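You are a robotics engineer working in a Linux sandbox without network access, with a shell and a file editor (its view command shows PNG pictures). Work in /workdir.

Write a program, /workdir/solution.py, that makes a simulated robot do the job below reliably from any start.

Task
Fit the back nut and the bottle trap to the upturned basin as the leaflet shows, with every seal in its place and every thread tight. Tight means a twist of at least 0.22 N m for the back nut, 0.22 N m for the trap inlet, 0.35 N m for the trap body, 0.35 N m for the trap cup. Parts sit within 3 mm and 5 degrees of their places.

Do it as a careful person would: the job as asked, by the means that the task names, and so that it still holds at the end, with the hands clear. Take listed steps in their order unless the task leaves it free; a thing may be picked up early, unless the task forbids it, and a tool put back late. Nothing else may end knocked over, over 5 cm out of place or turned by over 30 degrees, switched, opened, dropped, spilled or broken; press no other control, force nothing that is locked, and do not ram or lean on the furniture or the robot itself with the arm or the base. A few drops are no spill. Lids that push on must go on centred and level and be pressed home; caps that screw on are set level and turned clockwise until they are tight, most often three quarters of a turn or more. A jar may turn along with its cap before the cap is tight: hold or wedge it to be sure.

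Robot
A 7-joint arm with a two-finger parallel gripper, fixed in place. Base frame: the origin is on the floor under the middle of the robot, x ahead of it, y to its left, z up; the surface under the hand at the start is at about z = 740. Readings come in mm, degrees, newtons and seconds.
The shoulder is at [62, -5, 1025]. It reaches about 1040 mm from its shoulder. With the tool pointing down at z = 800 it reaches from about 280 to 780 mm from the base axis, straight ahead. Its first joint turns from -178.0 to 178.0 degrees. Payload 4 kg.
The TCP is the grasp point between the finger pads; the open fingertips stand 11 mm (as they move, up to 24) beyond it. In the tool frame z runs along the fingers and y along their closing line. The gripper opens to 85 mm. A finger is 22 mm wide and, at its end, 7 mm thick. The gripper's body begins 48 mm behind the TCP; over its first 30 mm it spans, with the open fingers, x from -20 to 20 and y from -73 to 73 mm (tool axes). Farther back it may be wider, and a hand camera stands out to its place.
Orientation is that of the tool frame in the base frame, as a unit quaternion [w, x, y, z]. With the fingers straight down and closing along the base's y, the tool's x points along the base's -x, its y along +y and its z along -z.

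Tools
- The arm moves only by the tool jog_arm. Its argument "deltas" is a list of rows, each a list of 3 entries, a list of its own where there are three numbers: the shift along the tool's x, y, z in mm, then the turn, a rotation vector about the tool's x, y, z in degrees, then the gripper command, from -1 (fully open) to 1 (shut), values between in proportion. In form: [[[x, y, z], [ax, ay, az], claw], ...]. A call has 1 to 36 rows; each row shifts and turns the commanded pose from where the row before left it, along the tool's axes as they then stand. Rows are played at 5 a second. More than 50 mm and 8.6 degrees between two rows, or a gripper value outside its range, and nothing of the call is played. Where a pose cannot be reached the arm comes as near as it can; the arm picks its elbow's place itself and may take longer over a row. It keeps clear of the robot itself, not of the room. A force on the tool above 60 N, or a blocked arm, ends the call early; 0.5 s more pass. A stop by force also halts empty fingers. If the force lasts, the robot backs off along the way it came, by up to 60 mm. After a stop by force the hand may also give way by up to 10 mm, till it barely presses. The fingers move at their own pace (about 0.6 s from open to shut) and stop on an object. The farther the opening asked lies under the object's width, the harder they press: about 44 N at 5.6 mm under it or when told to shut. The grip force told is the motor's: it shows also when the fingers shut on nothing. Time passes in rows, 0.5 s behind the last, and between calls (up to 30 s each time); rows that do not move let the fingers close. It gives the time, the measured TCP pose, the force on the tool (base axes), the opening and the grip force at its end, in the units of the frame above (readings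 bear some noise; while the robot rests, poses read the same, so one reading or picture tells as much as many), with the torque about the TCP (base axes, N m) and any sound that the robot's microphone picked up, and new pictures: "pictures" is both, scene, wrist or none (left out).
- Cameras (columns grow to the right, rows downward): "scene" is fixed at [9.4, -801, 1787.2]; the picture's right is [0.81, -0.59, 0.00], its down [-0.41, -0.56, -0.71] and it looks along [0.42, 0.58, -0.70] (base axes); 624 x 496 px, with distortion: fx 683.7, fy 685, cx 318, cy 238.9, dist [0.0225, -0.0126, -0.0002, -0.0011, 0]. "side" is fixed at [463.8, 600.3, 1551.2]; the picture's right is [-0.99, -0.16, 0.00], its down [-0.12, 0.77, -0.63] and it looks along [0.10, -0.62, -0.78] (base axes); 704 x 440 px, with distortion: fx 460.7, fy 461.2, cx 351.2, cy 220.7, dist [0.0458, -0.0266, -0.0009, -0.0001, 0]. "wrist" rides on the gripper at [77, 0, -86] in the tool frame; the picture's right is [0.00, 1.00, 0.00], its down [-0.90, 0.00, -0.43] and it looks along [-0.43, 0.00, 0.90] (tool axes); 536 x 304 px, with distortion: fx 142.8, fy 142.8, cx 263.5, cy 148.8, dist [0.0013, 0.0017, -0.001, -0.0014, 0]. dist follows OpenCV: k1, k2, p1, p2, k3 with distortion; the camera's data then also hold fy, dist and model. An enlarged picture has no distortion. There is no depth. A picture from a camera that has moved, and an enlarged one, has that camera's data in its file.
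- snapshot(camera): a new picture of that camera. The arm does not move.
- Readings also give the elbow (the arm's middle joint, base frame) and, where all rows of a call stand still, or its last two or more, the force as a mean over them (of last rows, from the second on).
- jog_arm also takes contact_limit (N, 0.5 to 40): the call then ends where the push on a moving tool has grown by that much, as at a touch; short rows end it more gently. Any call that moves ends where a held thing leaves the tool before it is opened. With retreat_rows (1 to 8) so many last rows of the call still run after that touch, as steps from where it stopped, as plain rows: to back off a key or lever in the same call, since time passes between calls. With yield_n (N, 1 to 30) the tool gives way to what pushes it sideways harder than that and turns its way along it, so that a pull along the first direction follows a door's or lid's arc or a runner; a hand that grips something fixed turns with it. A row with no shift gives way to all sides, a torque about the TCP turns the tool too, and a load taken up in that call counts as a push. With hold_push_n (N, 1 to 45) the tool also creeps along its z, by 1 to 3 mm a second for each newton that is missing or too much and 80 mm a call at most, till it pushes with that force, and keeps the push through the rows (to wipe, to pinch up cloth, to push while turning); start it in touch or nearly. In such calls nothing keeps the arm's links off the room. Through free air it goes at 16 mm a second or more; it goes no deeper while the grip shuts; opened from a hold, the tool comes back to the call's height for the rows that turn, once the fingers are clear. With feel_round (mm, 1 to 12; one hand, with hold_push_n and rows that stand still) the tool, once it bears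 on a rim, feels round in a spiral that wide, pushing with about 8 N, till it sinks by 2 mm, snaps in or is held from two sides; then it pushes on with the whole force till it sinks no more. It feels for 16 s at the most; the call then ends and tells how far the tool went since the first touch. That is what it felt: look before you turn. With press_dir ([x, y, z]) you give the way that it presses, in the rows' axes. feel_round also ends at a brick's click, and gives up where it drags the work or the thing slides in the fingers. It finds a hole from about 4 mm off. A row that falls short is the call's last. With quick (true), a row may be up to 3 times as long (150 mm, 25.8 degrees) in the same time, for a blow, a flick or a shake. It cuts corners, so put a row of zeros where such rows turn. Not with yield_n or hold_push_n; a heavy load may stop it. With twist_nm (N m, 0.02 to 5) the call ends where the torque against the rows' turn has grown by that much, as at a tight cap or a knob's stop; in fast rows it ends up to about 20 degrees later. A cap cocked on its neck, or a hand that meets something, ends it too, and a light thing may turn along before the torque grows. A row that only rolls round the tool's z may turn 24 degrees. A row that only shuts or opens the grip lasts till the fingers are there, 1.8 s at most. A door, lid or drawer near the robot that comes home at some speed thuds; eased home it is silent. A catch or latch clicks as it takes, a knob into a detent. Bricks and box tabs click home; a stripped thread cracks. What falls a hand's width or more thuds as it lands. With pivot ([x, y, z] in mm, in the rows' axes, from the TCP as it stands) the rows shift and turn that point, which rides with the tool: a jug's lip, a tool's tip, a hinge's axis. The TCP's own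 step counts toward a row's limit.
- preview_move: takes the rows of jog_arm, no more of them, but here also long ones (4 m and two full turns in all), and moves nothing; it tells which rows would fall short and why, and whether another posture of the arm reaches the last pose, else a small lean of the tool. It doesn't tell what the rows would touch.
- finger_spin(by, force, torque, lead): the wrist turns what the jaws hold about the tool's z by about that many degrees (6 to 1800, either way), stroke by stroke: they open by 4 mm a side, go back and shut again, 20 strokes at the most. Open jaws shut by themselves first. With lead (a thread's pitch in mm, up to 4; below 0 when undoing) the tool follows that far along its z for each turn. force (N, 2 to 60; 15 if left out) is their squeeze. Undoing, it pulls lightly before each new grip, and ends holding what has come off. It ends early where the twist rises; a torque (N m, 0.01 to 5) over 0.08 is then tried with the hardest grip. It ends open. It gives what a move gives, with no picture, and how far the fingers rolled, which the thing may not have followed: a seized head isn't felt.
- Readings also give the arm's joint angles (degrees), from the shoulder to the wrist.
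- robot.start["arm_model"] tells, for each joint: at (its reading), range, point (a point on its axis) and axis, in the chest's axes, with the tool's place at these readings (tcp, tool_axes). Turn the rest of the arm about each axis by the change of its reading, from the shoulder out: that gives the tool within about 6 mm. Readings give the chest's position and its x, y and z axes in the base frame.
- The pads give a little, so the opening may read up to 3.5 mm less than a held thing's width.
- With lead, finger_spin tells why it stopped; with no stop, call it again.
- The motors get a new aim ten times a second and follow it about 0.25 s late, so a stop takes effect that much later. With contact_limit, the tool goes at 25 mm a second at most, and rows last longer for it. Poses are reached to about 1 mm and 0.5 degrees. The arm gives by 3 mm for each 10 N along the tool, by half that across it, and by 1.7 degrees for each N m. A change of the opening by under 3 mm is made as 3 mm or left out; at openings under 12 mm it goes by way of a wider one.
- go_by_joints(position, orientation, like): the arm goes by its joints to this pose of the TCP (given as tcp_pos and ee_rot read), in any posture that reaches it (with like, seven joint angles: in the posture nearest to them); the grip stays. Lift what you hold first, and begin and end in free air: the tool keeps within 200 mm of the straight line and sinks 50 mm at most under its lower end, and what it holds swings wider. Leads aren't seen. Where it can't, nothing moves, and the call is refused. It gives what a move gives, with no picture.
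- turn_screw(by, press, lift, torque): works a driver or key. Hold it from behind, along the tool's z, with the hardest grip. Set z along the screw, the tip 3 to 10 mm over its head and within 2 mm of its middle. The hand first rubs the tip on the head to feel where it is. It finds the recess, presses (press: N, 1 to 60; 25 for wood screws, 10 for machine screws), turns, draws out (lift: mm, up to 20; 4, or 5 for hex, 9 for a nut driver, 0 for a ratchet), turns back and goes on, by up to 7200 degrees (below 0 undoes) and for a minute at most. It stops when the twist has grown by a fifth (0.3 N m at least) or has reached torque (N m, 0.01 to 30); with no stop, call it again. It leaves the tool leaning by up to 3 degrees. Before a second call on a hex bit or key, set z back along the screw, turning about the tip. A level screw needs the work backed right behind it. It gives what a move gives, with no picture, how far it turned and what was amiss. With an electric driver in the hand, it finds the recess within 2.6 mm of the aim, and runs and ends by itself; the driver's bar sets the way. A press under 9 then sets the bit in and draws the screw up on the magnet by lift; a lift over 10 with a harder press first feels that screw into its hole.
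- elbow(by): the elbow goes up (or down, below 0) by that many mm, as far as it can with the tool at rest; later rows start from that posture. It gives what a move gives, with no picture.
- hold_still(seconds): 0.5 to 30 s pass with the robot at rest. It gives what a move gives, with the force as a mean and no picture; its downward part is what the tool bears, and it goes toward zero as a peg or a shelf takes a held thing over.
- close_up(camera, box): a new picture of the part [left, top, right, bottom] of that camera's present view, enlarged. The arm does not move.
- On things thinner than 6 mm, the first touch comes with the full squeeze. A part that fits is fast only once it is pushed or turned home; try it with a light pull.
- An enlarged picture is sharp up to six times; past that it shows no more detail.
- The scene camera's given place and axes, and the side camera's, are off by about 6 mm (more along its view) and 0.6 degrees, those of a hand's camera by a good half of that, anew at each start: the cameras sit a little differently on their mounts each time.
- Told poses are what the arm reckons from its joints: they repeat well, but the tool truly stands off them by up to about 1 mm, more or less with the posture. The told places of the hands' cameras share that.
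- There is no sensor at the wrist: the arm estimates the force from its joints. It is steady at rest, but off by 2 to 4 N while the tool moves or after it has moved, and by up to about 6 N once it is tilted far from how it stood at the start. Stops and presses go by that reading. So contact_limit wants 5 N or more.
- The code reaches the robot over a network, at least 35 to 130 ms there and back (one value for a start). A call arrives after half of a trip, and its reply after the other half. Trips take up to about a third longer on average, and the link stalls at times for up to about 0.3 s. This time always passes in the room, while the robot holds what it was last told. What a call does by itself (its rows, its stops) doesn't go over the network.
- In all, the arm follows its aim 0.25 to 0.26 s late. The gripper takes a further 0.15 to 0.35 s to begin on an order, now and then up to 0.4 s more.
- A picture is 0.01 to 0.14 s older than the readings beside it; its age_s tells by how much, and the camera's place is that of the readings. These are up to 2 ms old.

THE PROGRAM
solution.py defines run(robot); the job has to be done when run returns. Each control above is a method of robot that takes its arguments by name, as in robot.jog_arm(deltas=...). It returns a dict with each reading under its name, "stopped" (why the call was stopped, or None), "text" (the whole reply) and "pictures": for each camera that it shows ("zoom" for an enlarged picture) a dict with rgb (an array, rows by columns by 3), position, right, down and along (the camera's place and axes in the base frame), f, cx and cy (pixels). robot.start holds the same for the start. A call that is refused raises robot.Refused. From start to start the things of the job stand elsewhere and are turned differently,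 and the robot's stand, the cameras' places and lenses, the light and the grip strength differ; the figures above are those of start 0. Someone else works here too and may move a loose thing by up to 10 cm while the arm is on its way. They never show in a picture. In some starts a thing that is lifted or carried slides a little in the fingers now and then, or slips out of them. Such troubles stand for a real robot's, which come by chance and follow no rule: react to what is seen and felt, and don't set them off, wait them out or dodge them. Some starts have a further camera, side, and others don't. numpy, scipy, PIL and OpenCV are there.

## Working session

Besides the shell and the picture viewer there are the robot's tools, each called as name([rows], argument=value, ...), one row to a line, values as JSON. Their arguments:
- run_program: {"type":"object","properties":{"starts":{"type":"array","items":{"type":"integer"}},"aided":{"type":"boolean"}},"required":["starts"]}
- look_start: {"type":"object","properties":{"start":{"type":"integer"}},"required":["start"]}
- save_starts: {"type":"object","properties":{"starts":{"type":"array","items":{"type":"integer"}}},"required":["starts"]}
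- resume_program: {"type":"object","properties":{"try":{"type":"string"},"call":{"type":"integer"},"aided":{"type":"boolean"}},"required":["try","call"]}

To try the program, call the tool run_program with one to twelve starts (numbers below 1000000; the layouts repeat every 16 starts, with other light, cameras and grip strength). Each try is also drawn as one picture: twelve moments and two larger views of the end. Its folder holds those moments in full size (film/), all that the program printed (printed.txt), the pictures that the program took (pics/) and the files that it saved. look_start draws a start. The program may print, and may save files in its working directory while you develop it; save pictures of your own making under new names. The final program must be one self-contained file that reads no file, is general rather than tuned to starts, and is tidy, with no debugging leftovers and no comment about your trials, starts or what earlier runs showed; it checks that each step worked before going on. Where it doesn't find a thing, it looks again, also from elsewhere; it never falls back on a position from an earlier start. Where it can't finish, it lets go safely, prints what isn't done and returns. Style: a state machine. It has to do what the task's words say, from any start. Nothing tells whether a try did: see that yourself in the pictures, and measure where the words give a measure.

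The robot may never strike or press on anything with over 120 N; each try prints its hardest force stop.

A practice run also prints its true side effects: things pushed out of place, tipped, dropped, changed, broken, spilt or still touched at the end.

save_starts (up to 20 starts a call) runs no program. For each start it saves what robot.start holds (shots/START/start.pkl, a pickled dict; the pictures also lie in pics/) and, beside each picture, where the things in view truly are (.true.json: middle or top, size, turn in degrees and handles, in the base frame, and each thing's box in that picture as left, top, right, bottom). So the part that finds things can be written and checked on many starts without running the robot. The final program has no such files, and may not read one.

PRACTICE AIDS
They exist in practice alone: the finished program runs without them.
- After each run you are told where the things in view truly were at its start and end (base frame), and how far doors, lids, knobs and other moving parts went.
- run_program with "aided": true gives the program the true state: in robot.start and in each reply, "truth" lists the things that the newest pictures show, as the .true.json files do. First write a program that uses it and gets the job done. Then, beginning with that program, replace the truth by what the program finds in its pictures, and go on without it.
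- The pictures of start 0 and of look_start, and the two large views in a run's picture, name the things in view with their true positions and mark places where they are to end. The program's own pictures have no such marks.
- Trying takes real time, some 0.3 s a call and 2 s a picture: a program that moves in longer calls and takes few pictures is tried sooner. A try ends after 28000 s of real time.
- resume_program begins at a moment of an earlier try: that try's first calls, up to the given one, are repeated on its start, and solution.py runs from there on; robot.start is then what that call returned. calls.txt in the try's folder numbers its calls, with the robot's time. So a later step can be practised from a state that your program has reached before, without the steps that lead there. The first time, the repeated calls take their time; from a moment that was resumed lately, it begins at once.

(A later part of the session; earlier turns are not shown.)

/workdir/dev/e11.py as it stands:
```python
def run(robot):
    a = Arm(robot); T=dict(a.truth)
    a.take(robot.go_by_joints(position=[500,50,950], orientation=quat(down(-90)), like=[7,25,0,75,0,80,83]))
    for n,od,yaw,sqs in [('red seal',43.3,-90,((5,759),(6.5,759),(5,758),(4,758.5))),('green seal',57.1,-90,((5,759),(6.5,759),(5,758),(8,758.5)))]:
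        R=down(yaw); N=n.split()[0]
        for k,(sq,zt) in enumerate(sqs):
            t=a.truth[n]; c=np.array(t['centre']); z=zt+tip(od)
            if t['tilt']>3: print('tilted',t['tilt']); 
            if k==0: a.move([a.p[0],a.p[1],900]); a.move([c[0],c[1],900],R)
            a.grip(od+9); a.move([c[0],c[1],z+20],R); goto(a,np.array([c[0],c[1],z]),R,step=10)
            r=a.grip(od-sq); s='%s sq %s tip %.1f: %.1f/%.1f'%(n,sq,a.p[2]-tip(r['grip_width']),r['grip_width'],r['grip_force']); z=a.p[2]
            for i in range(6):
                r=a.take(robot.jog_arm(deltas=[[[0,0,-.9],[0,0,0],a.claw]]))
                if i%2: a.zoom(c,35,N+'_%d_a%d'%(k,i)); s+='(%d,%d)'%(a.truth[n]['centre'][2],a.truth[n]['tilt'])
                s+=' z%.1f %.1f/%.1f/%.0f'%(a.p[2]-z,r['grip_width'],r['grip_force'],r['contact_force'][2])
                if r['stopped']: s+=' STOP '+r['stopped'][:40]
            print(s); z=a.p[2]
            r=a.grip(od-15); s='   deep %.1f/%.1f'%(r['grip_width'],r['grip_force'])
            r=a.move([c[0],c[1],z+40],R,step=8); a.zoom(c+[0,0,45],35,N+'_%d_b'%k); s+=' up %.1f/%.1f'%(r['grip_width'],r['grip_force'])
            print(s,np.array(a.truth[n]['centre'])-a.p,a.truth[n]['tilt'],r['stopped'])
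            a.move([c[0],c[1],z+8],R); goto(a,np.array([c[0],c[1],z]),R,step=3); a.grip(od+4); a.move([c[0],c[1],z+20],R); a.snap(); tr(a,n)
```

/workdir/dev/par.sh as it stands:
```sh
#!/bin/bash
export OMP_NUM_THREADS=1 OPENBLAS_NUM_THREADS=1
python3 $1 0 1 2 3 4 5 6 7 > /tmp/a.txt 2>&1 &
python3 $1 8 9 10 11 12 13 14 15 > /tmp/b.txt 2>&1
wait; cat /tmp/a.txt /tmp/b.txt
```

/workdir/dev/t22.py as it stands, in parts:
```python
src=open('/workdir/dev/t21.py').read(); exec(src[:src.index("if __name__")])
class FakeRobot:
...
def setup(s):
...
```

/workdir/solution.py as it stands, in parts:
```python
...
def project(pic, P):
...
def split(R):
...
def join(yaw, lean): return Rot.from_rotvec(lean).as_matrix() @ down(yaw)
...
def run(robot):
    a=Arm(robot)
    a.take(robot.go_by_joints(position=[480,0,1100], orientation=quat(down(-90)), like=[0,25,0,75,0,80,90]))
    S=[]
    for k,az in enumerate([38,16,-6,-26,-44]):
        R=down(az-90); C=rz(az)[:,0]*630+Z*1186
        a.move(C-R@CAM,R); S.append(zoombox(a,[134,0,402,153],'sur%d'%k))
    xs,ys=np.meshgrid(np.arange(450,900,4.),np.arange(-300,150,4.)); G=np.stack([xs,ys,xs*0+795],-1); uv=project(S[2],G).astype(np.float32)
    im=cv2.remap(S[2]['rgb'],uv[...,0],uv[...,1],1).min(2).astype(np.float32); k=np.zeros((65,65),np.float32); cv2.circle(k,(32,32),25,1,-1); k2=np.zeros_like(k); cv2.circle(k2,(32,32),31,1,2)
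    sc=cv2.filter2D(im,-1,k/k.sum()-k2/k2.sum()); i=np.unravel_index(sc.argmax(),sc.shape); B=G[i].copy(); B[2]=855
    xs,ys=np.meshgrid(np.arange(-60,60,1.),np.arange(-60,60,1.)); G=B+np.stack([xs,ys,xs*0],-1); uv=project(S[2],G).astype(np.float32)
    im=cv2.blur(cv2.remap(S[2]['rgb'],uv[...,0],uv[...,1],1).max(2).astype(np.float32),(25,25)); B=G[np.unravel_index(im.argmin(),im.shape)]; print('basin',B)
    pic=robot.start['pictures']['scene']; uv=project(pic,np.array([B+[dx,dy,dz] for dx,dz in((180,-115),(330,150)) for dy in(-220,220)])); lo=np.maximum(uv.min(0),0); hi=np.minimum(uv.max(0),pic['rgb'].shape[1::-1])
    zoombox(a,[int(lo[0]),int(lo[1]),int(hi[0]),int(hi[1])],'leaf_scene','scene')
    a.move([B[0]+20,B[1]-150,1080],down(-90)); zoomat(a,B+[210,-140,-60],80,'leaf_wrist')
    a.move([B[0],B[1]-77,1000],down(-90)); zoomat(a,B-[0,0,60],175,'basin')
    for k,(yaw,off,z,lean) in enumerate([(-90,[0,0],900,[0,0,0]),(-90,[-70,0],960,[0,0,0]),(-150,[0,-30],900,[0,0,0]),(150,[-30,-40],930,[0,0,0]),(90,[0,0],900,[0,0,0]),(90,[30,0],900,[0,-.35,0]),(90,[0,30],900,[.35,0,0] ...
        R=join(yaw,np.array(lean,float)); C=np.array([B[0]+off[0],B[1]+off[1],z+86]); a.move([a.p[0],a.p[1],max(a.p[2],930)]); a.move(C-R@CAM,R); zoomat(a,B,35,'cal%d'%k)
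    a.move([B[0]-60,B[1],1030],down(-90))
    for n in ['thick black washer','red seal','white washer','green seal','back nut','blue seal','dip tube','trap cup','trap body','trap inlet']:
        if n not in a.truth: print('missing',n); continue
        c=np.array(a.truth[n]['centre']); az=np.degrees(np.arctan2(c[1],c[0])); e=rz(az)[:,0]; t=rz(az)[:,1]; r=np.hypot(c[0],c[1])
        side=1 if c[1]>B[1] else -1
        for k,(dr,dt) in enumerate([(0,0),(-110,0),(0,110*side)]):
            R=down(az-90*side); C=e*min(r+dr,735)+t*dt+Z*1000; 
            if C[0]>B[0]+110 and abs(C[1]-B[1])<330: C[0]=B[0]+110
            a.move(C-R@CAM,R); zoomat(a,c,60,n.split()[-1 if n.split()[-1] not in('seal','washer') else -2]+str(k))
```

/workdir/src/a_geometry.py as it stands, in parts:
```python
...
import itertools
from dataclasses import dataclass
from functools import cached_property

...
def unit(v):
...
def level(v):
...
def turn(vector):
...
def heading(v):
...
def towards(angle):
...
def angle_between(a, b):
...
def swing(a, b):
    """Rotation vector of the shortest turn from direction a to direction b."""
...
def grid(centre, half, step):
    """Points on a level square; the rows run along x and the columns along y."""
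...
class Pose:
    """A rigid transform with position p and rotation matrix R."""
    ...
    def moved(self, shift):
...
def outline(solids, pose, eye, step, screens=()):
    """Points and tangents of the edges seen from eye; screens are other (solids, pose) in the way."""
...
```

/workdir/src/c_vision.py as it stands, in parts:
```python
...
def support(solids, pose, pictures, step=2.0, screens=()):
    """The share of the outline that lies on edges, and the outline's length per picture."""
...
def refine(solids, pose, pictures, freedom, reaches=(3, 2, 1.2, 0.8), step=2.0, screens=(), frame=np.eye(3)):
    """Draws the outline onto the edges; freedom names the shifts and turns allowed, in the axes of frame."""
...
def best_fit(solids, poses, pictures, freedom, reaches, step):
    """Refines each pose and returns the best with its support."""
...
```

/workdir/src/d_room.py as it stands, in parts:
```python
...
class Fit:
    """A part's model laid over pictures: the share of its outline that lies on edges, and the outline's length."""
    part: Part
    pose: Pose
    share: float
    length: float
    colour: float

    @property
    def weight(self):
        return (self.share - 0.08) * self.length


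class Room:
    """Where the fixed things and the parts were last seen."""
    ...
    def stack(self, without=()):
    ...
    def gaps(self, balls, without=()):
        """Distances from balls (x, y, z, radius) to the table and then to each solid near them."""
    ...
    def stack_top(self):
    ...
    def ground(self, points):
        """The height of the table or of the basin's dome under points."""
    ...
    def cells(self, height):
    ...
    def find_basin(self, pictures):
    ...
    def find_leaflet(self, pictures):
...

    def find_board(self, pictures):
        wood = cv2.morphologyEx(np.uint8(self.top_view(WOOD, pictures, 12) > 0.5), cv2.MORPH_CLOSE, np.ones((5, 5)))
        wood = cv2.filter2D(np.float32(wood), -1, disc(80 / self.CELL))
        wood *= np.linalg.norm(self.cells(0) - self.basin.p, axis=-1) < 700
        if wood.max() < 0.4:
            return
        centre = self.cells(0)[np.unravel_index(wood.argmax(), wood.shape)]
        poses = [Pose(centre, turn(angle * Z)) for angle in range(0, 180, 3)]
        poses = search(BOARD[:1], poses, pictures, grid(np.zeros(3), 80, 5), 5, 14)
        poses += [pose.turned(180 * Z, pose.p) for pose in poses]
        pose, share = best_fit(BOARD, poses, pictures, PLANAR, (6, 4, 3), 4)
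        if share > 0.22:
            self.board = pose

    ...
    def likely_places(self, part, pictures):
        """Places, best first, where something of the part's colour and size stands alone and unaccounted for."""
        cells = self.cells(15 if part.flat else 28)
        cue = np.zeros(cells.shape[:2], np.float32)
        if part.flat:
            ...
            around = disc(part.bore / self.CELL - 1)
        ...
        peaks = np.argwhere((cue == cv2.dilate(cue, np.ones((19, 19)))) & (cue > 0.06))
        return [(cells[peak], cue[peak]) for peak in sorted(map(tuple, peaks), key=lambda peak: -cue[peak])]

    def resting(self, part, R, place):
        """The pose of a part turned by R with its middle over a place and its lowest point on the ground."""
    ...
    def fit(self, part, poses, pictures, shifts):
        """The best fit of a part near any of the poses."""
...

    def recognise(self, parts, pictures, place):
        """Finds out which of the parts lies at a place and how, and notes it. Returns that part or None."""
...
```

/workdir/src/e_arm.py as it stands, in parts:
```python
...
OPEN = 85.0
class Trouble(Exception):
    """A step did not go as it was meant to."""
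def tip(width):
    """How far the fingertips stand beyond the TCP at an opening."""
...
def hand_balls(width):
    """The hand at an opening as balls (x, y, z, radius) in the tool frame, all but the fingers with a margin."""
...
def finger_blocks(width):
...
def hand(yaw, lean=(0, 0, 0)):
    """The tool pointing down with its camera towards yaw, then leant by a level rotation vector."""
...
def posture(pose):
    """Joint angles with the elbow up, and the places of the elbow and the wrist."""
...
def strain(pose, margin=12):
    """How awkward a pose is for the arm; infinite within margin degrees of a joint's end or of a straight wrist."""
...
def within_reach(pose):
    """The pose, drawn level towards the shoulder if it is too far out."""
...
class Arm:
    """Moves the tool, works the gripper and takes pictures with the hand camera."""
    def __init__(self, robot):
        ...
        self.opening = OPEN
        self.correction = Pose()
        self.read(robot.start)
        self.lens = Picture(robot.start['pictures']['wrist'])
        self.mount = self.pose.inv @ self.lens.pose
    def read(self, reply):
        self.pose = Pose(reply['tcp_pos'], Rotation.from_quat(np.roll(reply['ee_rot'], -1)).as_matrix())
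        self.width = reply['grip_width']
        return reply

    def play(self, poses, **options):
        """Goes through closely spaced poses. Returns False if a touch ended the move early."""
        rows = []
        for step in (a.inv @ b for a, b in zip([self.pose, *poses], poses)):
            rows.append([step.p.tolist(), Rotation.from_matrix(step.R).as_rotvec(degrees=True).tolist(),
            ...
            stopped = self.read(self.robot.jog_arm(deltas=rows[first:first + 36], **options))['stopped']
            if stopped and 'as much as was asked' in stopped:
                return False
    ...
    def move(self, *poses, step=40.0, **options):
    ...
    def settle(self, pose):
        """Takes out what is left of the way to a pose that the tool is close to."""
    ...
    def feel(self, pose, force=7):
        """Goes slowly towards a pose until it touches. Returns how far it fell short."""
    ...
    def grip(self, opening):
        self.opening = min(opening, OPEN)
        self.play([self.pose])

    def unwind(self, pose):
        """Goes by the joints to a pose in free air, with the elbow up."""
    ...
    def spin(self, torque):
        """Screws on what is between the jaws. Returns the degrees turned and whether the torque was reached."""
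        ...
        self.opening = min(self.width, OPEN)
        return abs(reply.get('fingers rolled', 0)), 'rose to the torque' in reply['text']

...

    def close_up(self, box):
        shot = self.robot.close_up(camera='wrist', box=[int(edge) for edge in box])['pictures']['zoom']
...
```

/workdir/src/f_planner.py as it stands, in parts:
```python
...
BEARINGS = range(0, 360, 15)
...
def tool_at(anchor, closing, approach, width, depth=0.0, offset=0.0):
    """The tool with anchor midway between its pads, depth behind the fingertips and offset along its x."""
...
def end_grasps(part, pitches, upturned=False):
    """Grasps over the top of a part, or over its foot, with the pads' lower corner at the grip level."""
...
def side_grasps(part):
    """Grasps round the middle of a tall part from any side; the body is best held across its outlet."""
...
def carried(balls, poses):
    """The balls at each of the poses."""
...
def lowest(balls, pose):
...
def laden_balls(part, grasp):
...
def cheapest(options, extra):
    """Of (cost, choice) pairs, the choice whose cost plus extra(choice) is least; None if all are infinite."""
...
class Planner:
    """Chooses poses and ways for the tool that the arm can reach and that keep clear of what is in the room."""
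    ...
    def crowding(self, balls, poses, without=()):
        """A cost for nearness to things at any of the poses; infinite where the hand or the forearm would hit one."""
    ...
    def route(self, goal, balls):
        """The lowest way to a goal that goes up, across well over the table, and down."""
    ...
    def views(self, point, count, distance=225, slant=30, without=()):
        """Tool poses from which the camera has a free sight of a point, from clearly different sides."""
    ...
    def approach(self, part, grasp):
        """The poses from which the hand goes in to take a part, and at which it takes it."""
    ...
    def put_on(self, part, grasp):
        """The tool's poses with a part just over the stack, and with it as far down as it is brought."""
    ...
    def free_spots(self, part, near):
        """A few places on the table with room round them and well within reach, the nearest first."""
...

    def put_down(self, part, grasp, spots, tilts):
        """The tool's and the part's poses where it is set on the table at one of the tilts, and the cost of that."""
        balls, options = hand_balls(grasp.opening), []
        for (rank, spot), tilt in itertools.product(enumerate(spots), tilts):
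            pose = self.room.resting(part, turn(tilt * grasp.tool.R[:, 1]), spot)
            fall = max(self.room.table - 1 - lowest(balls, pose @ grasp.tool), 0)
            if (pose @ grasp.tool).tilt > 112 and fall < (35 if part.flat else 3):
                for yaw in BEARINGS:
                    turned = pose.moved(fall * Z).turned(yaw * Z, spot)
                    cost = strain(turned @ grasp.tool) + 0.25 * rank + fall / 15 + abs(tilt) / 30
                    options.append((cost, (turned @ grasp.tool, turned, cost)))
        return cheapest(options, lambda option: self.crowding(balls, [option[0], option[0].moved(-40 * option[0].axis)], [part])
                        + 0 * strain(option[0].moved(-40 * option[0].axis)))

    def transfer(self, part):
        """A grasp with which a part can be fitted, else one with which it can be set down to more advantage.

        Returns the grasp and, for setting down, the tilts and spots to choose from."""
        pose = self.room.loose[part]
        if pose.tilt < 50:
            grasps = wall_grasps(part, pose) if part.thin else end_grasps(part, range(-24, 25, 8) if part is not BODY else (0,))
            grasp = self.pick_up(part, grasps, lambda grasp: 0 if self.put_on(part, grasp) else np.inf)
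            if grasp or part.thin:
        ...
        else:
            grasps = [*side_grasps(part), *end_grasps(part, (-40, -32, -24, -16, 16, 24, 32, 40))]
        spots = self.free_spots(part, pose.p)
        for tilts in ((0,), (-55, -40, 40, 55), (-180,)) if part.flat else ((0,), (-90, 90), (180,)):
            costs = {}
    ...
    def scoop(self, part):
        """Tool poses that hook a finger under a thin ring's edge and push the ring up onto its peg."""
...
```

```bash
cd /workdir; python3 - <<'EOF'
s=open('src/f_planner.py').read()
old=s[s.index("    def put_down("):s.index("    def transfer(")]
new='''    def put_down(self, part, grasp, spots, tilts):
        """The tool's and the part's poses where it is set on the table at one of the tilts, and the cost of that.

        A part that is left lying should point its top at the robot, since it is raised from that side."""
        balls, options = hand_balls(grasp.opening), []
        for (rank, spot), tilt in itertools.product(enumerate(spots), tilts):
            pose = self.room.resting(part, turn(tilt * grasp.tool.R[:, 1]), spot)
            fall = max(self.room.table - 1 - lowest(balls, pose @ grasp.tool), 0)
            if (pose @ grasp.tool).tilt > 112 and fall < (35 if part.flat else 3):
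                for turned in (pose.moved(fall * Z).turned(yaw * Z, spot) for yaw in BEARINGS):
                    tool = turned @ grasp.tool
                    cost = strain(tool) + 0.25 * rank + fall / 15 + abs(tilt) / 30
                    cost += 0 if part.flat else 4 * (1 + turned.axis @ unit(level(spot)))
                    options.append((cost, (tool, turned, cost)))

        def extra(option):
            tool, away = option[0], option[0].moved(-50 * option[0].axis)
            return self.crowding(balls, [tool, away], [part]) if strain(away) < np.inf else np.inf

        return cheapest(options, extra)

'''
s=s.replace(old,new)
s=s.replace('''            grasps = [*side_grasps(part), *end_grasps(part, (-40, -32, -24, -16, 16, 24, 32, 40))]
''','''            grasps = list(end_grasps(part, range(-40, 41, 8)) if pose.tilt < 50 else side_grasps(part))
''')
s=s.replace("(-55, -40, 40, 55), (-180,))","(-55, -40, 40, 55), (180,))")
open('src/f_planner.py','w').write(s)
EOF
cat > src/g_job.py <<'EOF'


# ---------------------------------------------------------------- the job

# Rounds of pictures over the table: the camera's distance from the base, its height over the table,
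# its direction relative to outward, and the bearings at which it stops.
SURVEYS = ((630, 445, 90, (38, 16, -6, -26, -44)),
           (760, 400, 0, (-48, -28, -8, 12, 36)),
           (520, 420, -90, (62, 42, 22, 2, -18, -38, -58)))

# Views of the waste stub: the camera's direction relative to outward, the tool's lean,
# and where the stub is from the camera in the tool's axes.
CALIBRATION_VIEWS = ((90, 0, (0, 0, 135)), (90, 0, (-50, 90, 200)), (30, 0, (-30, -70, 150)), (-30, 0, (-30, 70, 150)),
                     (-90, 0, (-50, -90, 200)), (-90, 0, (0, 0, 135)), (-90, 20, (0, 0, 150)))

TRIES_PER_PART = 14


class Job:
    """The state machine. Each state is a method that returns the next one, or None at the end."""

    def __init__(self, robot):
        self.robot, self.room, self.arm = robot, Room(), Arm(robot)
        self.planner = Planner(self.room, self.arm)
        self.grasp = None
        self.restaging = None
        self.pictures = []
        self.calibrated = self.tight = False
        self.surveys = self.tries = 0

    def run(self):
        state = self.begin
        while state:
            try:
                state = state()
            except (Trouble, self.robot.Refused) as trouble:
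                print(f'{self.part.name if self.part else "end"}: {state.__name__}: {trouble}')
                state = self.after_trouble(state)

    def after_trouble(self, state):
        self.tries += 1
        if state == self.finish or self.tries > TRIES_PER_PART + 3:
            return self.report
        return self.let_go if state == self.set_down else self.recover

    @property
    def waiting(self):
        return [part for part in LEAFLET_ORDER if part not in self.room.fitted]

    @property
    def part(self):
        return next(iter(self.waiting), None)

    # ------------------------------------------------------------ helpers

    def travel(self, goal):
        balls = laden_balls(self.part, self.grasp) if self.grasp else hand_balls(self.arm.opening)
        way = self.planner.route(goal, balls)
        if not way:
            raise Trouble('there is no clear way')
        self.arm.move(*way)
        if np.linalg.norm(self.arm.pose.p - goal.p) > 12 or angle_between(self.arm.pose.axis, goal.axis) > 4:
            raise Trouble('the arm fell short')
        self.check_grip()

    def check_grip(self):
        if self.grasp and abs(self.arm.width - self.grasp.width) > 4.5:
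            raise Trouble('the fingers do not hold it')

    def look(self, point, radius, **options):
        """Close pictures of a point from two sides."""
        self.arm.grip(OPEN)
        pictures = []
        for pose in self.planner.views(point, 2, without=self.waiting, **options):
            self.travel(pose)
            pictures.append(self.arm.picture(point, radius))
        return pictures

    def examine(self, part, place):
        """Looks at a place for a part; the tall parts are alike in colour, so they are told apart by shape."""
        pictures = self.look(place, 58 if part.flat else 68)
        if pictures:
            self.room.recognise([part] if part.flat else [other for other in self.waiting if not other.flat], pictures, place)

    def finger_screens(self):
        return [(finger_blocks(self.arm.width), self.arm.pose)]

    def release(self):
        self.arm.grip(self.grasp.opening)
        self.grasp = None

    def rise_clear(self, height):
        """Goes straight up until the fingertips are over a height."""
        rise = max(height + 12 - lowest(hand_balls(self.arm.width), self.arm.pose), 0)
        self.arm.move(within_reach(self.arm.pose.moved(rise * Z)), step=15)

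    def over_stack(self, height, width, yaws=BEARINGS):
        """The handiest upright pose on the stack's axis with the fingertips at a height."""
        anchor = level(self.room.basin.p) + height * Z
        return min((tool_at(anchor, towards(yaw), -Z, width) for yaw in yaws), key=self.planner.effort)

    # ------------------------------------------------------------ states: getting to know the room

    def begin(self):
        self.arm.grip(OPEN)
        self.arm.unwind(Pose(500 * towards(20) + (self.room.table + 360) * Z, hand(110)))
        return self.survey

    def survey(self):
        """Takes a round of pictures, another round each time, and finds the large things in them."""
        radius, height, yaw, bearings = SURVEYS[self.surveys % len(SURVEYS)]
        self.surveys += 1
        self.arm.grip(OPEN)
        self.pictures = []
        for bearing in bearings:
            R = hand(bearing + yaw)
            self.travel(within_reach(Pose(radius * towards(bearing) + (self.room.table + height) * Z - R @ self.arm.mount.p, R)))
            self.pictures.append(self.arm.wide_picture())
        if self.calibrated:
            return self.search
        self.room.find_basin(self.pictures)
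        if self.room.basin:
            self.room.find_leaflet(self.pictures)
        if not self.room.leaflet:
            raise Trouble('the basin and the leaflet are not in the pictures')
        return self.calibrate

    def calibrate(self):
        """Finds the waste stub exactly, and with it how the camera sits on its mount."""
        top = self.room.basin.p + STUB_TOP * Z
        pictures, sightings = [], []
        for yaw, lean, offset in CALIBRATION_VIEWS:
            R = hand(heading(top) + yaw, lean * np.cross(unit(level(top)), Z))
            self.travel(within_reach(Pose(top - R @ (offset + self.arm.mount.p), R)))
            picture = self.arm.picture(top, 38)
            shifts = grid(np.zeros(3), 14, 1.2) + np.array([-5, 0, 5])[:, None, None, None] * Z
            pose, share = best_fit(STUB_BORE, search(STUB_BORE, [Pose(top)], [picture], shifts, 1.2, 2), [picture],
                                   UPRIGHT, (2, 1.2, 0.8, 0.6), 1.5)
            if share > 0.4:
                pictures.append(picture)
                sightings.append(pose.p)
        if len(pictures) < 5:
            raise Trouble('the waste stub is not clear in the pictures')
        top = calibrate(pictures, sightings, top[2])[0]
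        top, correction, misfit = calibrate(pictures, sightings, self.touch_stub(top))
        if misfit > 0.7:
            raise Trouble('the views of the waste stub do not agree')
        self.arm.correction, self.room.table, self.calibrated = correction, top[2] - STUB_TOP, True
        self.room.basin = Pose(top - STUB_TOP * Z, self.room.basin.R)
        for picture in self.pictures:
            picture.pose = picture.pose @ correction
        self.room.find_leaflet(self.pictures)
        return self.search

    def touch_stub(self, top):
        """The height of the stub's rim, by a touch with both fingertips."""
        self.arm.grip(32)
        hover = tool_at(top + 12 * Z, unit(level(top)), -Z, 32)
        hover = min((hover, hover.turned(180 * Z, hover.p)), key=self.planner.effort)
        self.travel(hover)
        self.arm.settle(hover)
        short = self.arm.feel(hover.moved(-22 * Z))
        height = self.arm.pose.p[2] - tip(self.arm.width)
        self.arm.move(hover)
        if not 2 < short < 18:
            raise Trouble('the waste stub is not where it was seen')
        return height

    def search(self):
        """Takes a close look at the likely places of each part whose place is not known."""
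        self.room.find_board(self.pictures)
        seen = []
        for part in sorted(self.waiting, key=lambda part: (part in (BLACK, WHITE), not part.flat)):
            if part not in self.room.loose:
                for place in self.room.likely_places(part, self.pictures)[:5]:
                    if part.flat or all(np.linalg.norm(place - other) > 30 for other in seen):
                        self.examine(part, place)
                        seen += [] if part.flat else [place]
                    if part in self.room.loose:
                        break
        if self.part in self.room.loose:
            return self.find
        self.tries += 2
        return self.check if self.tries <= TRIES_PER_PART else self.finish

    # ------------------------------------------------------------ states: taking a part

    def find(self):
        """Looks afresh at the place where the part was last known to be."""
        if self.tries > TRIES_PER_PART:
            return self.finish
        if self.part in self.room.loose:
            self.examine(self.part, self.room.loose.pop(self.part) @ self.part.middle)
        if self.part not in self.room.loose:
            return self.survey
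        return self.unseat if self.part.thin and self.room.on_peg(self.part) else self.pick

    def unseat(self):
        """A limp seal on its peg offers no hold, so a fingertip first lifts one side onto the peg."""
        poses = self.planner.scoop(self.part)
        if not poses:
            raise Trouble('there is no room to lift its edge')
        self.arm.grip(30)
        self.travel(poses[0])
        self.arm.settle(poses[0])
        if self.arm.feel(poses[1]) > 3:
            raise Trouble('the finger met something on the way down')
        self.arm.settle(poses[1])
        self.arm.move(*poses[2:-1], step=1.5)
        self.arm.move(poses[-1], step=15)
        self.tries += 1
        return self.find

    def pick(self):
        part = self.part
        grasp, self.restaging = self.planner.transfer(part)
        if not grasp:
            raise Trouble('there is no way to take it')
        self.arm.grip(grasp.opening)
        self.travel(self.planner.approach(part, grasp)[0])
        if not self.room.confirm(part, self.arm.picture(self.room.loose[part] @ part.middle, 52), self.finger_screens()):
            raise Trouble('it is no longer where it was seen')
        hover, tool = self.planner.approach(part, grasp)
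        self.arm.settle(hover)
        if self.arm.feel(tool.moved(-Z if part.grip_level < 1 else 0 * Z), 8) > 3.5:
            self.arm.move(hover, step=15)
            raise Trouble('the fingers met something on the way in')
        self.arm.grip(grasp.width if part.soft else 0)
        self.grasp, self.tight = grasp, False
        del self.room.loose[part]
        self.check_grip()
        self.arm.move(self.arm.pose.moved(25 * Z), step=8)
        self.check_grip()
        return self.set_down if self.restaging else self.carry

    def set_down(self):
        """Puts the held part on the table, as nearly upright as this grasp allows."""
        spots, tilts = self.restaging or (self.planner.free_spots(self.part, self.arm.pose.p), (0,))
        option = self.planner.put_down(self.part, self.grasp, spots, tilts)
        if not option:
            raise Trouble('there is no place to set it down')
        tool, pose, _ = option
        self.travel(tool.moved(18 * Z))
        self.arm.settle(tool.moved(18 * Z))
        self.arm.feel(tool.moved(-4 * Z), 6)
        self.release()
        self.room.loose[self.part] = pose
        self.arm.move(self.arm.pose.moved(-50 * tool.axis), step=15)
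        self.tries += 1
        return self.find

    # ------------------------------------------------------------ states: fitting a part

    def carry(self):
        """Brings the part over the stack and looks how it sits in the fingers now."""
        self.travel(self.poses_on_stack()[0])
        self.arm.settle(self.poses_on_stack()[0])
        held = self.arm.pose @ self.grasp.tool.inv
        picture = self.arm.picture(held @ self.part.middle, 45)
        held = self.room.in_hand(self.part, held, picture, self.arm.pose, self.finger_screens())
        if not held:
            raise Trouble('it is not seen in the fingers')
        self.grasp = replace(self.grasp, tool=held.inv @ self.arm.pose)
        return self.place

    def poses_on_stack(self):
        poses = self.planner.put_on(self.part, self.grasp)
        if not poses:
            raise Trouble('it cannot be put on as it is held')
        return poses

    def place(self):
        """Lowers the part until it bears, and lets go."""
        part = self.part
        hover, tool = self.poses_on_stack()
        self.arm.move(hover, step=10)
        self.arm.settle(hover)
        self.arm.feel(tool.moved(-3 * Z))
        if not (part.soft or part.thin) and self.arm.pose.p[2] > tool.p[2] + 3.5:
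            self.arm.feel_round()
            self.arm.feel(tool.moved(-3 * Z))
            if self.arm.pose.p[2] > tool.p[2] + 3.5:
                self.arm.move(self.arm.pose.moved((hover.p[2] - self.arm.pose.p[2]) * Z), step=8)
                raise Trouble('it does not go down')
        self.release()
        if part.torque:
            return self.tighten
        self.rise_clear(self.room.stack_top() + part.height)
        return self.check

    def tighten(self):
        part = self.part
        foot = self.room.goal(part).p[2] + part.run_in
        self.arm.grip(part.grip_width + 14)
        tool = self.over_stack(foot + part.grip_level, part.grip_width)
        if np.linalg.norm(level(self.arm.pose.p - tool.p)) > 20:
            self.travel(tool.moved(35 * Z))
        self.arm.move(tool, step=8)
        self.arm.settle(tool)
        turned = 0
        for _ in range(4):
            degrees, self.tight = self.arm.spin(part.torque)
            turned += degrees
            if self.tight or turned > 1800:
                break
        self.arm.grip(part.grip_width + 14)
        self.rise_clear(foot + part.height)
        self.tries += not self.tight
        return self.check

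    def check(self):
        """Looks at the stack to see whether the part is on it, and how."""
        part, goal = self.part, self.room.goal(self.part)
        pose = self.room.on_stack(part, self.look(goal @ part.middle + 10 * Z, 55, distance=200, slant=40))
        if pose is None:
            return self.survey
        centred = np.linalg.norm(level(pose.p - goal.p)) < 3 and pose.tilt < 5
        proud = pose.p[2] - goal.p[2]
        if centred and proud < 2.8 and (self.tight or not part.torque):
            self.room.fitted[part] = goal
            self.tight, self.tries, self.surveys = False, 0, 0
            return self.find if self.part else self.finish
        self.tries += 1
        self.room.loose[part] = pose
        if self.tries > TRIES_PER_PART:
            return self.finish
        if centred and part.torque and proud < part.run_in + 3:
            del self.room.loose[part]
            return self.tighten
        return self.nudge if not part.torque and np.linalg.norm(level(pose.p - goal.p)) < 14 else self.pick

    def nudge(self):
        """Centres a ring that hangs on the stack by closing the fingers round it from two sides."""
        part = self.part
        pose = self.room.loose.pop(part)
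        height = max((pose @ part.skin)[:, 2].min() - 3, self.room.goal(part).p[2] + 1)
        self.arm.grip(OPEN)
        tool = self.over_stack(height, part.grip_width, [heading(pose.p - self.room.basin.p) + turn for turn in (0, 180)])
        self.travel(within_reach(tool.moved((self.room.stack_top() + 15 - height) * Z)))
        for _ in range(2):
            self.arm.move(tool, step=8, contact_limit=8)
            self.arm.settle(tool)
            self.arm.grip(2 * part.radius)
            self.arm.grip(2 * part.radius + 20)
            tool = min((tool.turned(angle * Z, tool.p) for angle in (-90, 90)), key=strain)
        self.rise_clear(self.room.stack_top() + part.height)
        return self.check

    # ------------------------------------------------------------ states: troubles and the end

    def recover(self):
        """After a trouble: what is still held is set down; what is not is looked for."""
        if self.grasp and self.arm.holding(self.grasp.width):
            self.restaging = None
            return self.set_down
        return self.let_go

    def let_go(self):
        lost = self.grasp and self.arm.pose @ self.grasp.tool.inv @ self.part.middle
        self.arm.grip(self.grasp.opening if self.grasp else self.arm.width + 6)
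        self.grasp = None
        self.arm.move(within_reach(self.arm.pose.moved(-40 * self.arm.pose.axis)), step=15)
        if not self.calibrated:
            return self.survey if self.tries <= TRIES_PER_PART else self.finish
        if lost is None:
            return self.find
        if np.linalg.norm(level(lost - self.room.basin.p)) < 45:
            return self.check
        self.room.loose[self.part] = self.room.resting(self.part, np.eye(3), lost)
        return self.find

    def finish(self):
        bearing = heading(self.arm.pose.p)
        self.travel(Pose(450 * towards(bearing) + (self.room.table + 340) * Z, hand(bearing + 90)))
        return self.report

    def report(self):
        print('Not done: ' + ', '.join(part.name for part in self.waiting) if self.waiting else 'The trap is fitted.')


def run(robot):
    Job(robot).run()
EOF
python3 - <<'EOF'
s=open('/workdir/src/a_geometry.py').read()
s=s.replace("from dataclasses import dataclass\n","from dataclasses import dataclass, replace\n")
open('/workdir/src/a_geometry.py','w').write(s)
s=open('/workdir/src/e_arm.py').read()
s=s.replace('''        self.width = reply['grip_width']
        return reply
''','''        self.width = reply['grip_width']
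        self.lost = self.lost or 'left the tool' in (reply['stopped'] or '')
        return reply

    def holding(self, width):
        return not self.lost and abs(self.width - width) < 4.5
''').replace('''        self.correction = Pose()
        self.read''','''        self.correction = Pose()
        self.lost = False
        self.read''').replace('''        self.opening = min(opening, OPEN)
        self.play([self.pose])
''','''        if min(opening, OPEN) != self.opening:
            self.opening, self.lost = min(opening, OPEN), False
            self.play([self.pose])

    def feel_round(self):
        """Presses down lightly and feels in a spiral for the hole."""
        still = [[0, 0, 0], [0, 0, 0], float(1 - 2 * self.opening / OPEN)]
        self.read(self.robot.jog_arm(deltas=[still] * 5, hold_push_n=8, feel_round=5, press_dir=(-self.pose.R[2]).tolist()))
''').replace('''    def close_up(self''','''    def wide_picture(self):
        """The middle of the half of the view in which the fingers do not show."""
        height, width = self.lens.rgb.shape[:2]
        return self.close_up([width / 4, 0, 3 * width / 4, height / 2 + 1])

    def close_up(self''')
open('/workdir/src/e_arm.py','w').write(s)
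s=open('/workdir/src/g_job.py').read()
s=s.replace("if self.grasp and abs(self.arm.width - self.grasp.width) > 4.5:","if self.grasp and not self.arm.holding(self.grasp.width):")
open('/workdir/src/g_job.py','w').write(s)
s=open('/workdir/src/d_room.py').read()
s=s.replace('''        return [(cells[peak], cue[peak]) for peak in sorted(map(tuple, peaks), key=lambda peak: -cue[peak])]
''','''        places = [cells[peak] for peak in sorted(map(tuple, peaks), key=lambda peak: -cue[peak])]
        if self.board and part in PEDESTALS:
            peg = self.board @ PEDESTALS[part] + PEDESTAL_TOP * Z
            places.sort(key=lambda place: np.linalg.norm(level(place - peg)) > 25)
        return places
''')
s+='''
    def on_peg(self, part):
        pose = self.loose[part]
        return pose.tilt < 4 and abs(pose.p[2] - self.table - PEDESTAL_TOP) < 1.8 and self.ground(pose.p) == self.table

    def confirm(self, part, picture, screens):
        """Whether a last picture from close by shows the part where it was seen; corrects its place a little."""
        screens, before = screens + self.stack(), self.loose[part]
        pose = search(part.solids, [before], [picture], grid(np.zeros(3), 9, 1.5), 1.5, 3, screens)[0]
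        pose = refine(part.solids, pose, [picture], (1, 1, 0, 0, 0, 0), (1.5, 1, 0.8), 2, screens)
        if support(part.solids, pose, [picture], 2, screens)[0] < 0.5 * part.clarity or np.linalg.norm(pose.p - before.p) > 4:
            return False
        self.loose[part] = pose if part.flat else before.moved((pose.p - before.p) / 2)
        return True

    def in_hand(self, part, expected, picture, tool, screens):
        """The pose of a held part, which may have slid or pivoted between the pads; None if it is not seen."""
        if part.soft:
            return expected
        pads = tool @ (12 * Z)
        shifts = grid(np.zeros(3), 12, 1.5)[..., (0, 2, 1)] @ tool.R.T
        poses = [expected.turned(angle * tool.R[:, 1], pads) for angle in range(-30, 31, 5)]
        poses = [expected, *search(part.solids, poses, [picture], shifts, 1.5, 3, screens)]
        poses = [refine(part.solids, pose, [picture], FREE if part.thin else (1, 0, 1, 0, 1, 0), (2, 1.2, 0.8), 2, screens, tool.R)
                 for pose in poses]
        shares = np.array([support(part.solids, pose, [picture], 2, screens)[0] for pose in poses])
        shares[0] *= 1.15
        return poses[shares.argmax()] if shares.max() > 0.5 * part.clarity else None

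    def on_stack(self, part, pictures):
        """The pose of a part that is in its place or hangs on the stack over it; None if it is not there."""
        goal = self.goal(part)
        yaws = range(0, 360, 15) if part is BODY else (0,)
        level_poses = [goal.turned(yaw * Z, goal.p) for yaw in yaws]
        leaning = [goal.turned(tilt * towards(yaw), goal @ part.middle) for tilt in (10, 20, 30, 42) for yaw in range(0, 360, 20)]
        lifts = np.arange(0, self.stack_top() + 14 - goal.p[2], 2.4)
        fits = [self.fit(part, level_poses, pictures, np.arange(0, part.run_in + 2, 1.5)[:, None] * Z)]
        if fits[0].share < 0.7 * part.clarity:
            shifts = grid(np.zeros(3), 17, 2.4) + lifts[:, None, None, None] * Z
            fits.append(self.fit(part, level_poses + leaning, pictures, shifts))
        best = max(fits, key=lambda fit: fit.weight)
        return best.pose if best.share > 0.5 * part.clarity else None
'''
open('/workdir/src/d_room.py','w').write(s)
EOF
cat > dev/tail.py <<'EOF'


# ================= DEV ONLY =================
import pickle as _pk, time as _t, builtins as _b
np.set_printoptions(precision=1, suppress=True, linewidth=200)
_N = {BLACK:'thick black washer'}
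class _Spy:
    def __init__(s, r): s.r = r; s.n = 0; s.truth = {}; s.clock = 0; s.note(r.start); s.start = r.start; s.Refused = r.Refused
    def note(s, x):
        for t in x.get('truth') or []: s.truth[t['name']] = t
        s.clock = x.get('clock', s.clock); return x
    def __getattr__(s, k):
        def f(**kw):
            x = getattr(s.r, k)(**kw); s.n += 1
            ex = [l for l in x['text'].split('\n') if l.startswith(('heard', 'out of reach', 'fingers rolled', 'felt', 'feel')) or (l.startswith('stopped') and 'as much as was asked' not in l)]
            if ex or 'feel_round' in kw: _log('     !', k, [l[:110] for l in ex], x['text'].split('\n')[-1][:200] if 'feel_round' in kw else '')
            return s.note(x)
        return f
_F = open('log.txt', 'w'); _S = []; _K = [0]
def _log(*a): _b.print(*a, file=_F, flush=True)
def print(*a): _log('  >>', *a); _b.print('#%d' % _S[0].n, str(a[0])[:100])
def _short(p): return p.name.replace('trap ', '').replace('back ', '').replace('dip ', '').split()[0] if p else '-'
def _err(part, pose):
    t = _S[0].truth.get(_N.get(part, part.name))
    if t is None or pose is None: return ''
    pts = pose @ part.skin; m = pose @ part.middle + (11.3 * pose.R[:, 0] if part is BODY else 0)
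    return 'err%s tilt%.0f/%d' % (m - t['centre'], pose.tilt, t['tilt']) + (' yaw%.0f/%d' % (heading(pose.R[:, 0]), t['yaw']) if part is BODY else '')
def _save(tag, pics, part=None, pose=None, screens=(), **extra):
    _K[0] += 1; name = 'z%03d_%s' % (_K[0], tag); ims = []
    for p in pics:
        im = p.rgb[:, :, ::-1].copy()
        if pose is not None:
            for u, v in p.project(outline(part.solids, pose, p.pose.p, 2, screens)[0]):
                if 1 <= u < im.shape[1] - 1 and 1 <= v < im.shape[0] - 1: im[int(v + .5), int(u + .5)] = (0, 255, 255)
        ims.append(im)
    if ims: cv2.imwrite(name + '.jpg', np.hstack(ims), [1, 93])
    enc = lambda q: None if q is None else (q.p, q.R)
    R = _S[1].room
    _pk.dump(dict(pics=[dict(rgb=p.rgb, position=p.pose.p, right=p.pose.R[:, 0], down=p.pose.R[:, 1], along=p.pose.R[:, 2], f=p.f, cx=p.centre[0], cy=p.centre[1]) for p in pics],
        part=part and part.name, pose=enc(pose), truth=dict(_S[0].truth), tool=enc(_S[1].arm.pose), width=_S[1].arm.width,
        room=dict(table=R.table, white=R.white, basin=enc(R.basin), leaflet=enc(R.leaflet), board=enc(R.board), loose={p.name: enc(q) for p, q in R.loose.items()}, fitted={p.name: enc(q) for p, q in R.fitted.items()}),
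        **{k: enc(v) if isinstance(v, Pose) else v for k, v in extra.items()}), open(name + '.pkl', 'wb'))
    return name[:4]
def _wrap(cls, name, after):
    f = getattr(cls, name)
    def g(self, *a, **k):
        before = dict(self.loose) if cls is Room else None
        r = f(self, *a, **k); after(self, r, before, *a, **k); return r
    setattr(cls, name, g)
def _sh(R, part, pose, pics, screens=None): return -1 if pose is None else support(part.solids, pose, pics, 2, R.stack([part]) if screens is None else screens)[0]
_wrap(Room, 'recognise', lambda R, r, b, parts, pics, place: _log('   ', _save('rec_' + _short(r or parts[0]), pics, r, R.loose.get(r), place=place, parts=[p.name for p in parts]), 'recognise', _short(r), place if r is None else R.loose[r].p, r and '%.2f' % _sh(R, r, R.loose[r], pics), r and _err(r, R.loose[r])))
_wrap(Room, 'confirm', lambda R, r, b, part, pic, scr: _log('   ', _save('con_' + _short(part), [pic], part, R.loose[part], scr, before=b[part]), 'confirm', r, R.loose[part].p - b[part].p, '%.2f' % _sh(R, part, R.loose[part], [pic], scr), _err(part, R.loose[part])))
_wrap(Room, 'in_hand', lambda R, r, b, part, ex, pic, tool, scr: _log('   ', _save('hand_' + _short(part), [pic], part, r, scr, expected=ex), 'in_hand', r and (r @ part.middle - ex @ part.middle) @ tool.R, r and swing(ex.axis, r.axis) @ tool.R, '%.2f' % _sh(R, part, r, [pic], scr), _err(part, r), 'exp', _err(part, ex)))
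_wrap(Room, 'on_stack', lambda R, r, b, part, pics: _log('   ', _save('chk_' + _short(part), pics, part, r, R.stack([part])), 'on_stack', r and r.p - R.goal(part).p, '%.2f' % _sh(R, part, r, pics), _err(part, r or R.goal(part))))
_wrap(Room, 'find_board', lambda R, r, b, pics: _log('   ', _save('sur', pics), 'board', R.board and R.board.p))
_wrap(Arm, 'feel', lambda A, r, b, pose, *a: _log('    feel left', pose.p - A.pose.p))
_wrap(Planner, 'transfer', lambda P, r, b, part: _log('    grasp', r[0] and 'pitch %d open %d lean %.0f' % (r[0].pitch, r[0].opening, 180 - (P.room.loose[part] @ r[0].tool).tilt), r[1] and r[1][1]))
_cal = calibrate
def calibrate(*a):
    r = _cal(*a); _log('    cal', len(a[0]), r[0], r[1].p, Rotation.from_matrix(r[1].R).as_rotvec(degrees=True), '%.2f' % r[2]); return r
def _state(name):
    f = getattr(Job, name)
    def g(self):
        _log('#%d t%.0f %s %s w%.1f tries%d' % (_S[0].n, _S[0].clock, name.upper(), _short(self.part), self.arm.width, self.tries))
        R = self.room; enc = lambda q: None if q is None else (q.p.tolist(), q.R.tolist())
        if name == 'find': _log('STATE', _S[0].n, repr(dict(table=float(R.table), white=R.white.tolist(), basin=enc(R.basin), leaflet=enc(R.leaflet), board=enc(R.board), corr=enc(self.arm.correction), opening=float(self.arm.opening), loose={p.name: enc(q) for p, q in R.loose.items()}, fitted=len(R.fitted))))
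        return f(self)
    g.__name__ = name; setattr(Job, name, g)
for _n in 'begin survey calibrate search find unseat pick set_down carry place tighten check nudge recover let_go finish'.split(): _state(_n)
RESUME = None
def run(robot):
    _S[:] = [_Spy(robot)]
    if 'wrist' not in robot.start['pictures']: _S[0].start = dict(robot.start, pictures=robot.snapshot(camera='wrist')['pictures'])
    job = Job(_S[0]); _S.append(job); t0 = _t.process_time()
    if RESUME:
        n, d = RESUME; _S[0].n += n; R = job.room; dec = lambda q: q and Pose(*q)
        R.table, R.white, R.basin, R.leaflet, R.board = d['table'], np.array(d['white']), dec(d['basin']), dec(d['leaflet']), dec(d['board'])
        R.loose = {p: dec(d['loose'][p.name]) for p in LEAFLET_ORDER if p.name in d['loose']}; R.fitted = {p: R.goal(p) for p in LEAFLET_ORDER[:d['fitted']]}
        job.arm.correction, job.arm.opening, job.calibrated, job.begin = dec(d['corr']), d['opening'], True, job.find
    try: job.run()
    except Exception:
        import traceback; _log(traceback.format_exc()); _b.print(traceback.format_exc()[-900:])
    _b.print('calls', _S[0].n, 'clock %.0f cpu %.0f' % (_S[0].clock, _t.process_time() - t0))
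EOF
cat > dev/build.sh <<'EOF'
#!/bin/bash
# build.sh        -> final solution.py ; build.sh dev [run_dir call] -> with dev tail (optionally resuming)
cd /workdir; cat src/[a-z]_*.py > solution.py
if [ "$1" = dev ]; then cat dev/tail.py >> solution.py
  [ -n "$2" ] && echo "RESUME = ($3, $(grep "^STATE $3 " runs/$2/log.txt | head -1 | cut -d' ' -f3-))" >> solution.py
  [ -f dev/extra.py ] && cat dev/extra.py >> solution.py
fi
python3 -c "import ast;ast.parse(open('solution.py').read())"; wc -l solution.py
EOF
cat > dev/lg <<'EOF'
#!/bin/bash
grep -v "^STATE" /workdir/runs/$1/log.txt | cut -c1-${2:-190}
EOF
chmod +x dev/build.sh dev/lg; dev/build.sh dev; dev/par.sh dev/t22.py | sed 's/.*| bod/bod/'
```

```text
1609 solution.py
bod p-95/l5>t89/l5 p-85/l5>t89/l5 p-95/l5>t89/l5 | tub p0/l0 | gre p0/l4 | cup p0/l0 8s
bod p-95/l5>t89/l5 p-85/l5>t89/l5 p-95/l5>t89/l5 | tub p0/l0 | gre p0/l4 | cup p24/l24 9s
bod p-45/l45>t0/l45 p0/l0 | tub p0/l0 | gre p0/l3 | cup p0/l0 8s
bod p45/l45>t0/l45 p0/l0 | tub p0/l0 | gre p0/l4 | cup p0/l0 9s
bod p65/l25>t0/l65 p0/l0 | tub p0/l0 | gre p0/l4 | cup p0/l0 8s
bod p65/l25>t0/l65 p0/l0 | tub p0/l0 | gre p0/l4 | cup p8/l8 10s
bod p55/l35>t0/l55 p0/l0 | tub p0/l0 | gre p0/l4 | cup p32/l32>t0/l32 p0/l0 9s
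bod p-105/l15>t89/l15 p-85/l5>t89/l5 p-95/l5>t89/l5 | tub p0/l0 | gre p0/l3 | cup p0/l0 10s
bod p85/l5>t89/l5 p55/l35>t0/l55 p0/l0 | tub p0/l0 | gre p0/l4 | cup p16/l15 9s
bod p45/l45>t0/l45 p0/l0 | tub p8/l7 | gre p0/l4 | cup p8/l8 8s
bod p-45/l45>t0/l45 p0/l0 | tub p8/l7 | gre p0/l4 | cup p0/l0 9s
bod NONE | tub p0/l0 | gre p0/l3 | cup p0/l0 8s
bod p55/l35>t0/l55 p0/l0 | tub p24/l23 | gre p0/l4 | cup p0/l0 9s
bod p-85/l5>t89/l5 p-95/l5>t89/l5 p-95/l5>t89/l5 | tub p0/l0 | gre p0/l3 | cup p0/l0 9s
bod p-45/l44>t0/l45 p0/l0 | tub p0/l0 | gre p0/l4 | cup p8/l8 9s
bod p45/l45>t0/l45 p0/l0 | tub p8/l7 | gre p0/l5 | cup p0/l0 9s
```

```bash
cd /workdir; cat > dev/t23.py <<'EOF'
src=open('/workdir/dev/t22.py').read(); exec(src[:src.rindex("if __name__")])
r,a,pl=setup(0)
for p in LEAFLET_ORDER[:6]: del r.loose[p]; r.fitted[p]=r.goal(p)
g,down=pl.transfer(BODY); t,q,c=pl.put_down(BODY,g,*down); print(down, q.p, heading(q.axis))
r.loose[BODY]=q
spots=pl.free_spots(BODY,q.p)
for g in side_grasps(BODY):
    hover,tool=pl.approach(BODY,g)
    if tool.tilt>115 and 20<abs(g.pitch)<70 and g.width>70:
        o=pl.put_down(BODY,g,spots,(0,))
        print(g.pitch,'%.0f'%(180-tool.tilt),posture(tool)[0].round(),'%.1f %.1f'%(strain(tool),strain(hover)),r.gaps(carried(hand_balls(85),[tool]),[BODY]).round(),o and round(o[2],1))
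EOF
python3 dev/t23.py
```

```text
([array([ 556.67, -370.3 ,  740.  ]), array([ 476.67, -370.3 ,  740.  ]), array([ 516.67, -450.3 ,  740.  ]), array([ 596.67, -290.3 ,  740.  ]), array([ 436.67, -450.3 ,  740.  ])], (-90, 90)) [ 586.98 -387.8   767.47] 149.99999999999997
-65 25 [-40.  48.   0.  97. -23.  11.  31.] inf inf [11.] None
-55 35 [ -41.   48.    0.  107. -147.   11.  157.] inf inf [10.] None
-45 45 [ -42.   51.    0.  114. -164.   31.  174.] inf inf [10.] 5.7
-35 55 [ -43.   56.    0.  119. -166.   51.  179.] inf inf [11.] 5.0
35 55 [ -43.   56.    0.  119. -166.   51.   -1.] inf inf [-16.] 5.7
45 45 [ -42.   51.    0.  114. -164.   31.   -6.] inf inf [4.] 6.6
55 35 [ -41.   48.    0.  107. -147.   11.  -23.] inf inf [10.] 7.5
65 25 [ -40.   48.    0.   97.  -23.   11. -149.] inf inf [11.] 8.8
```

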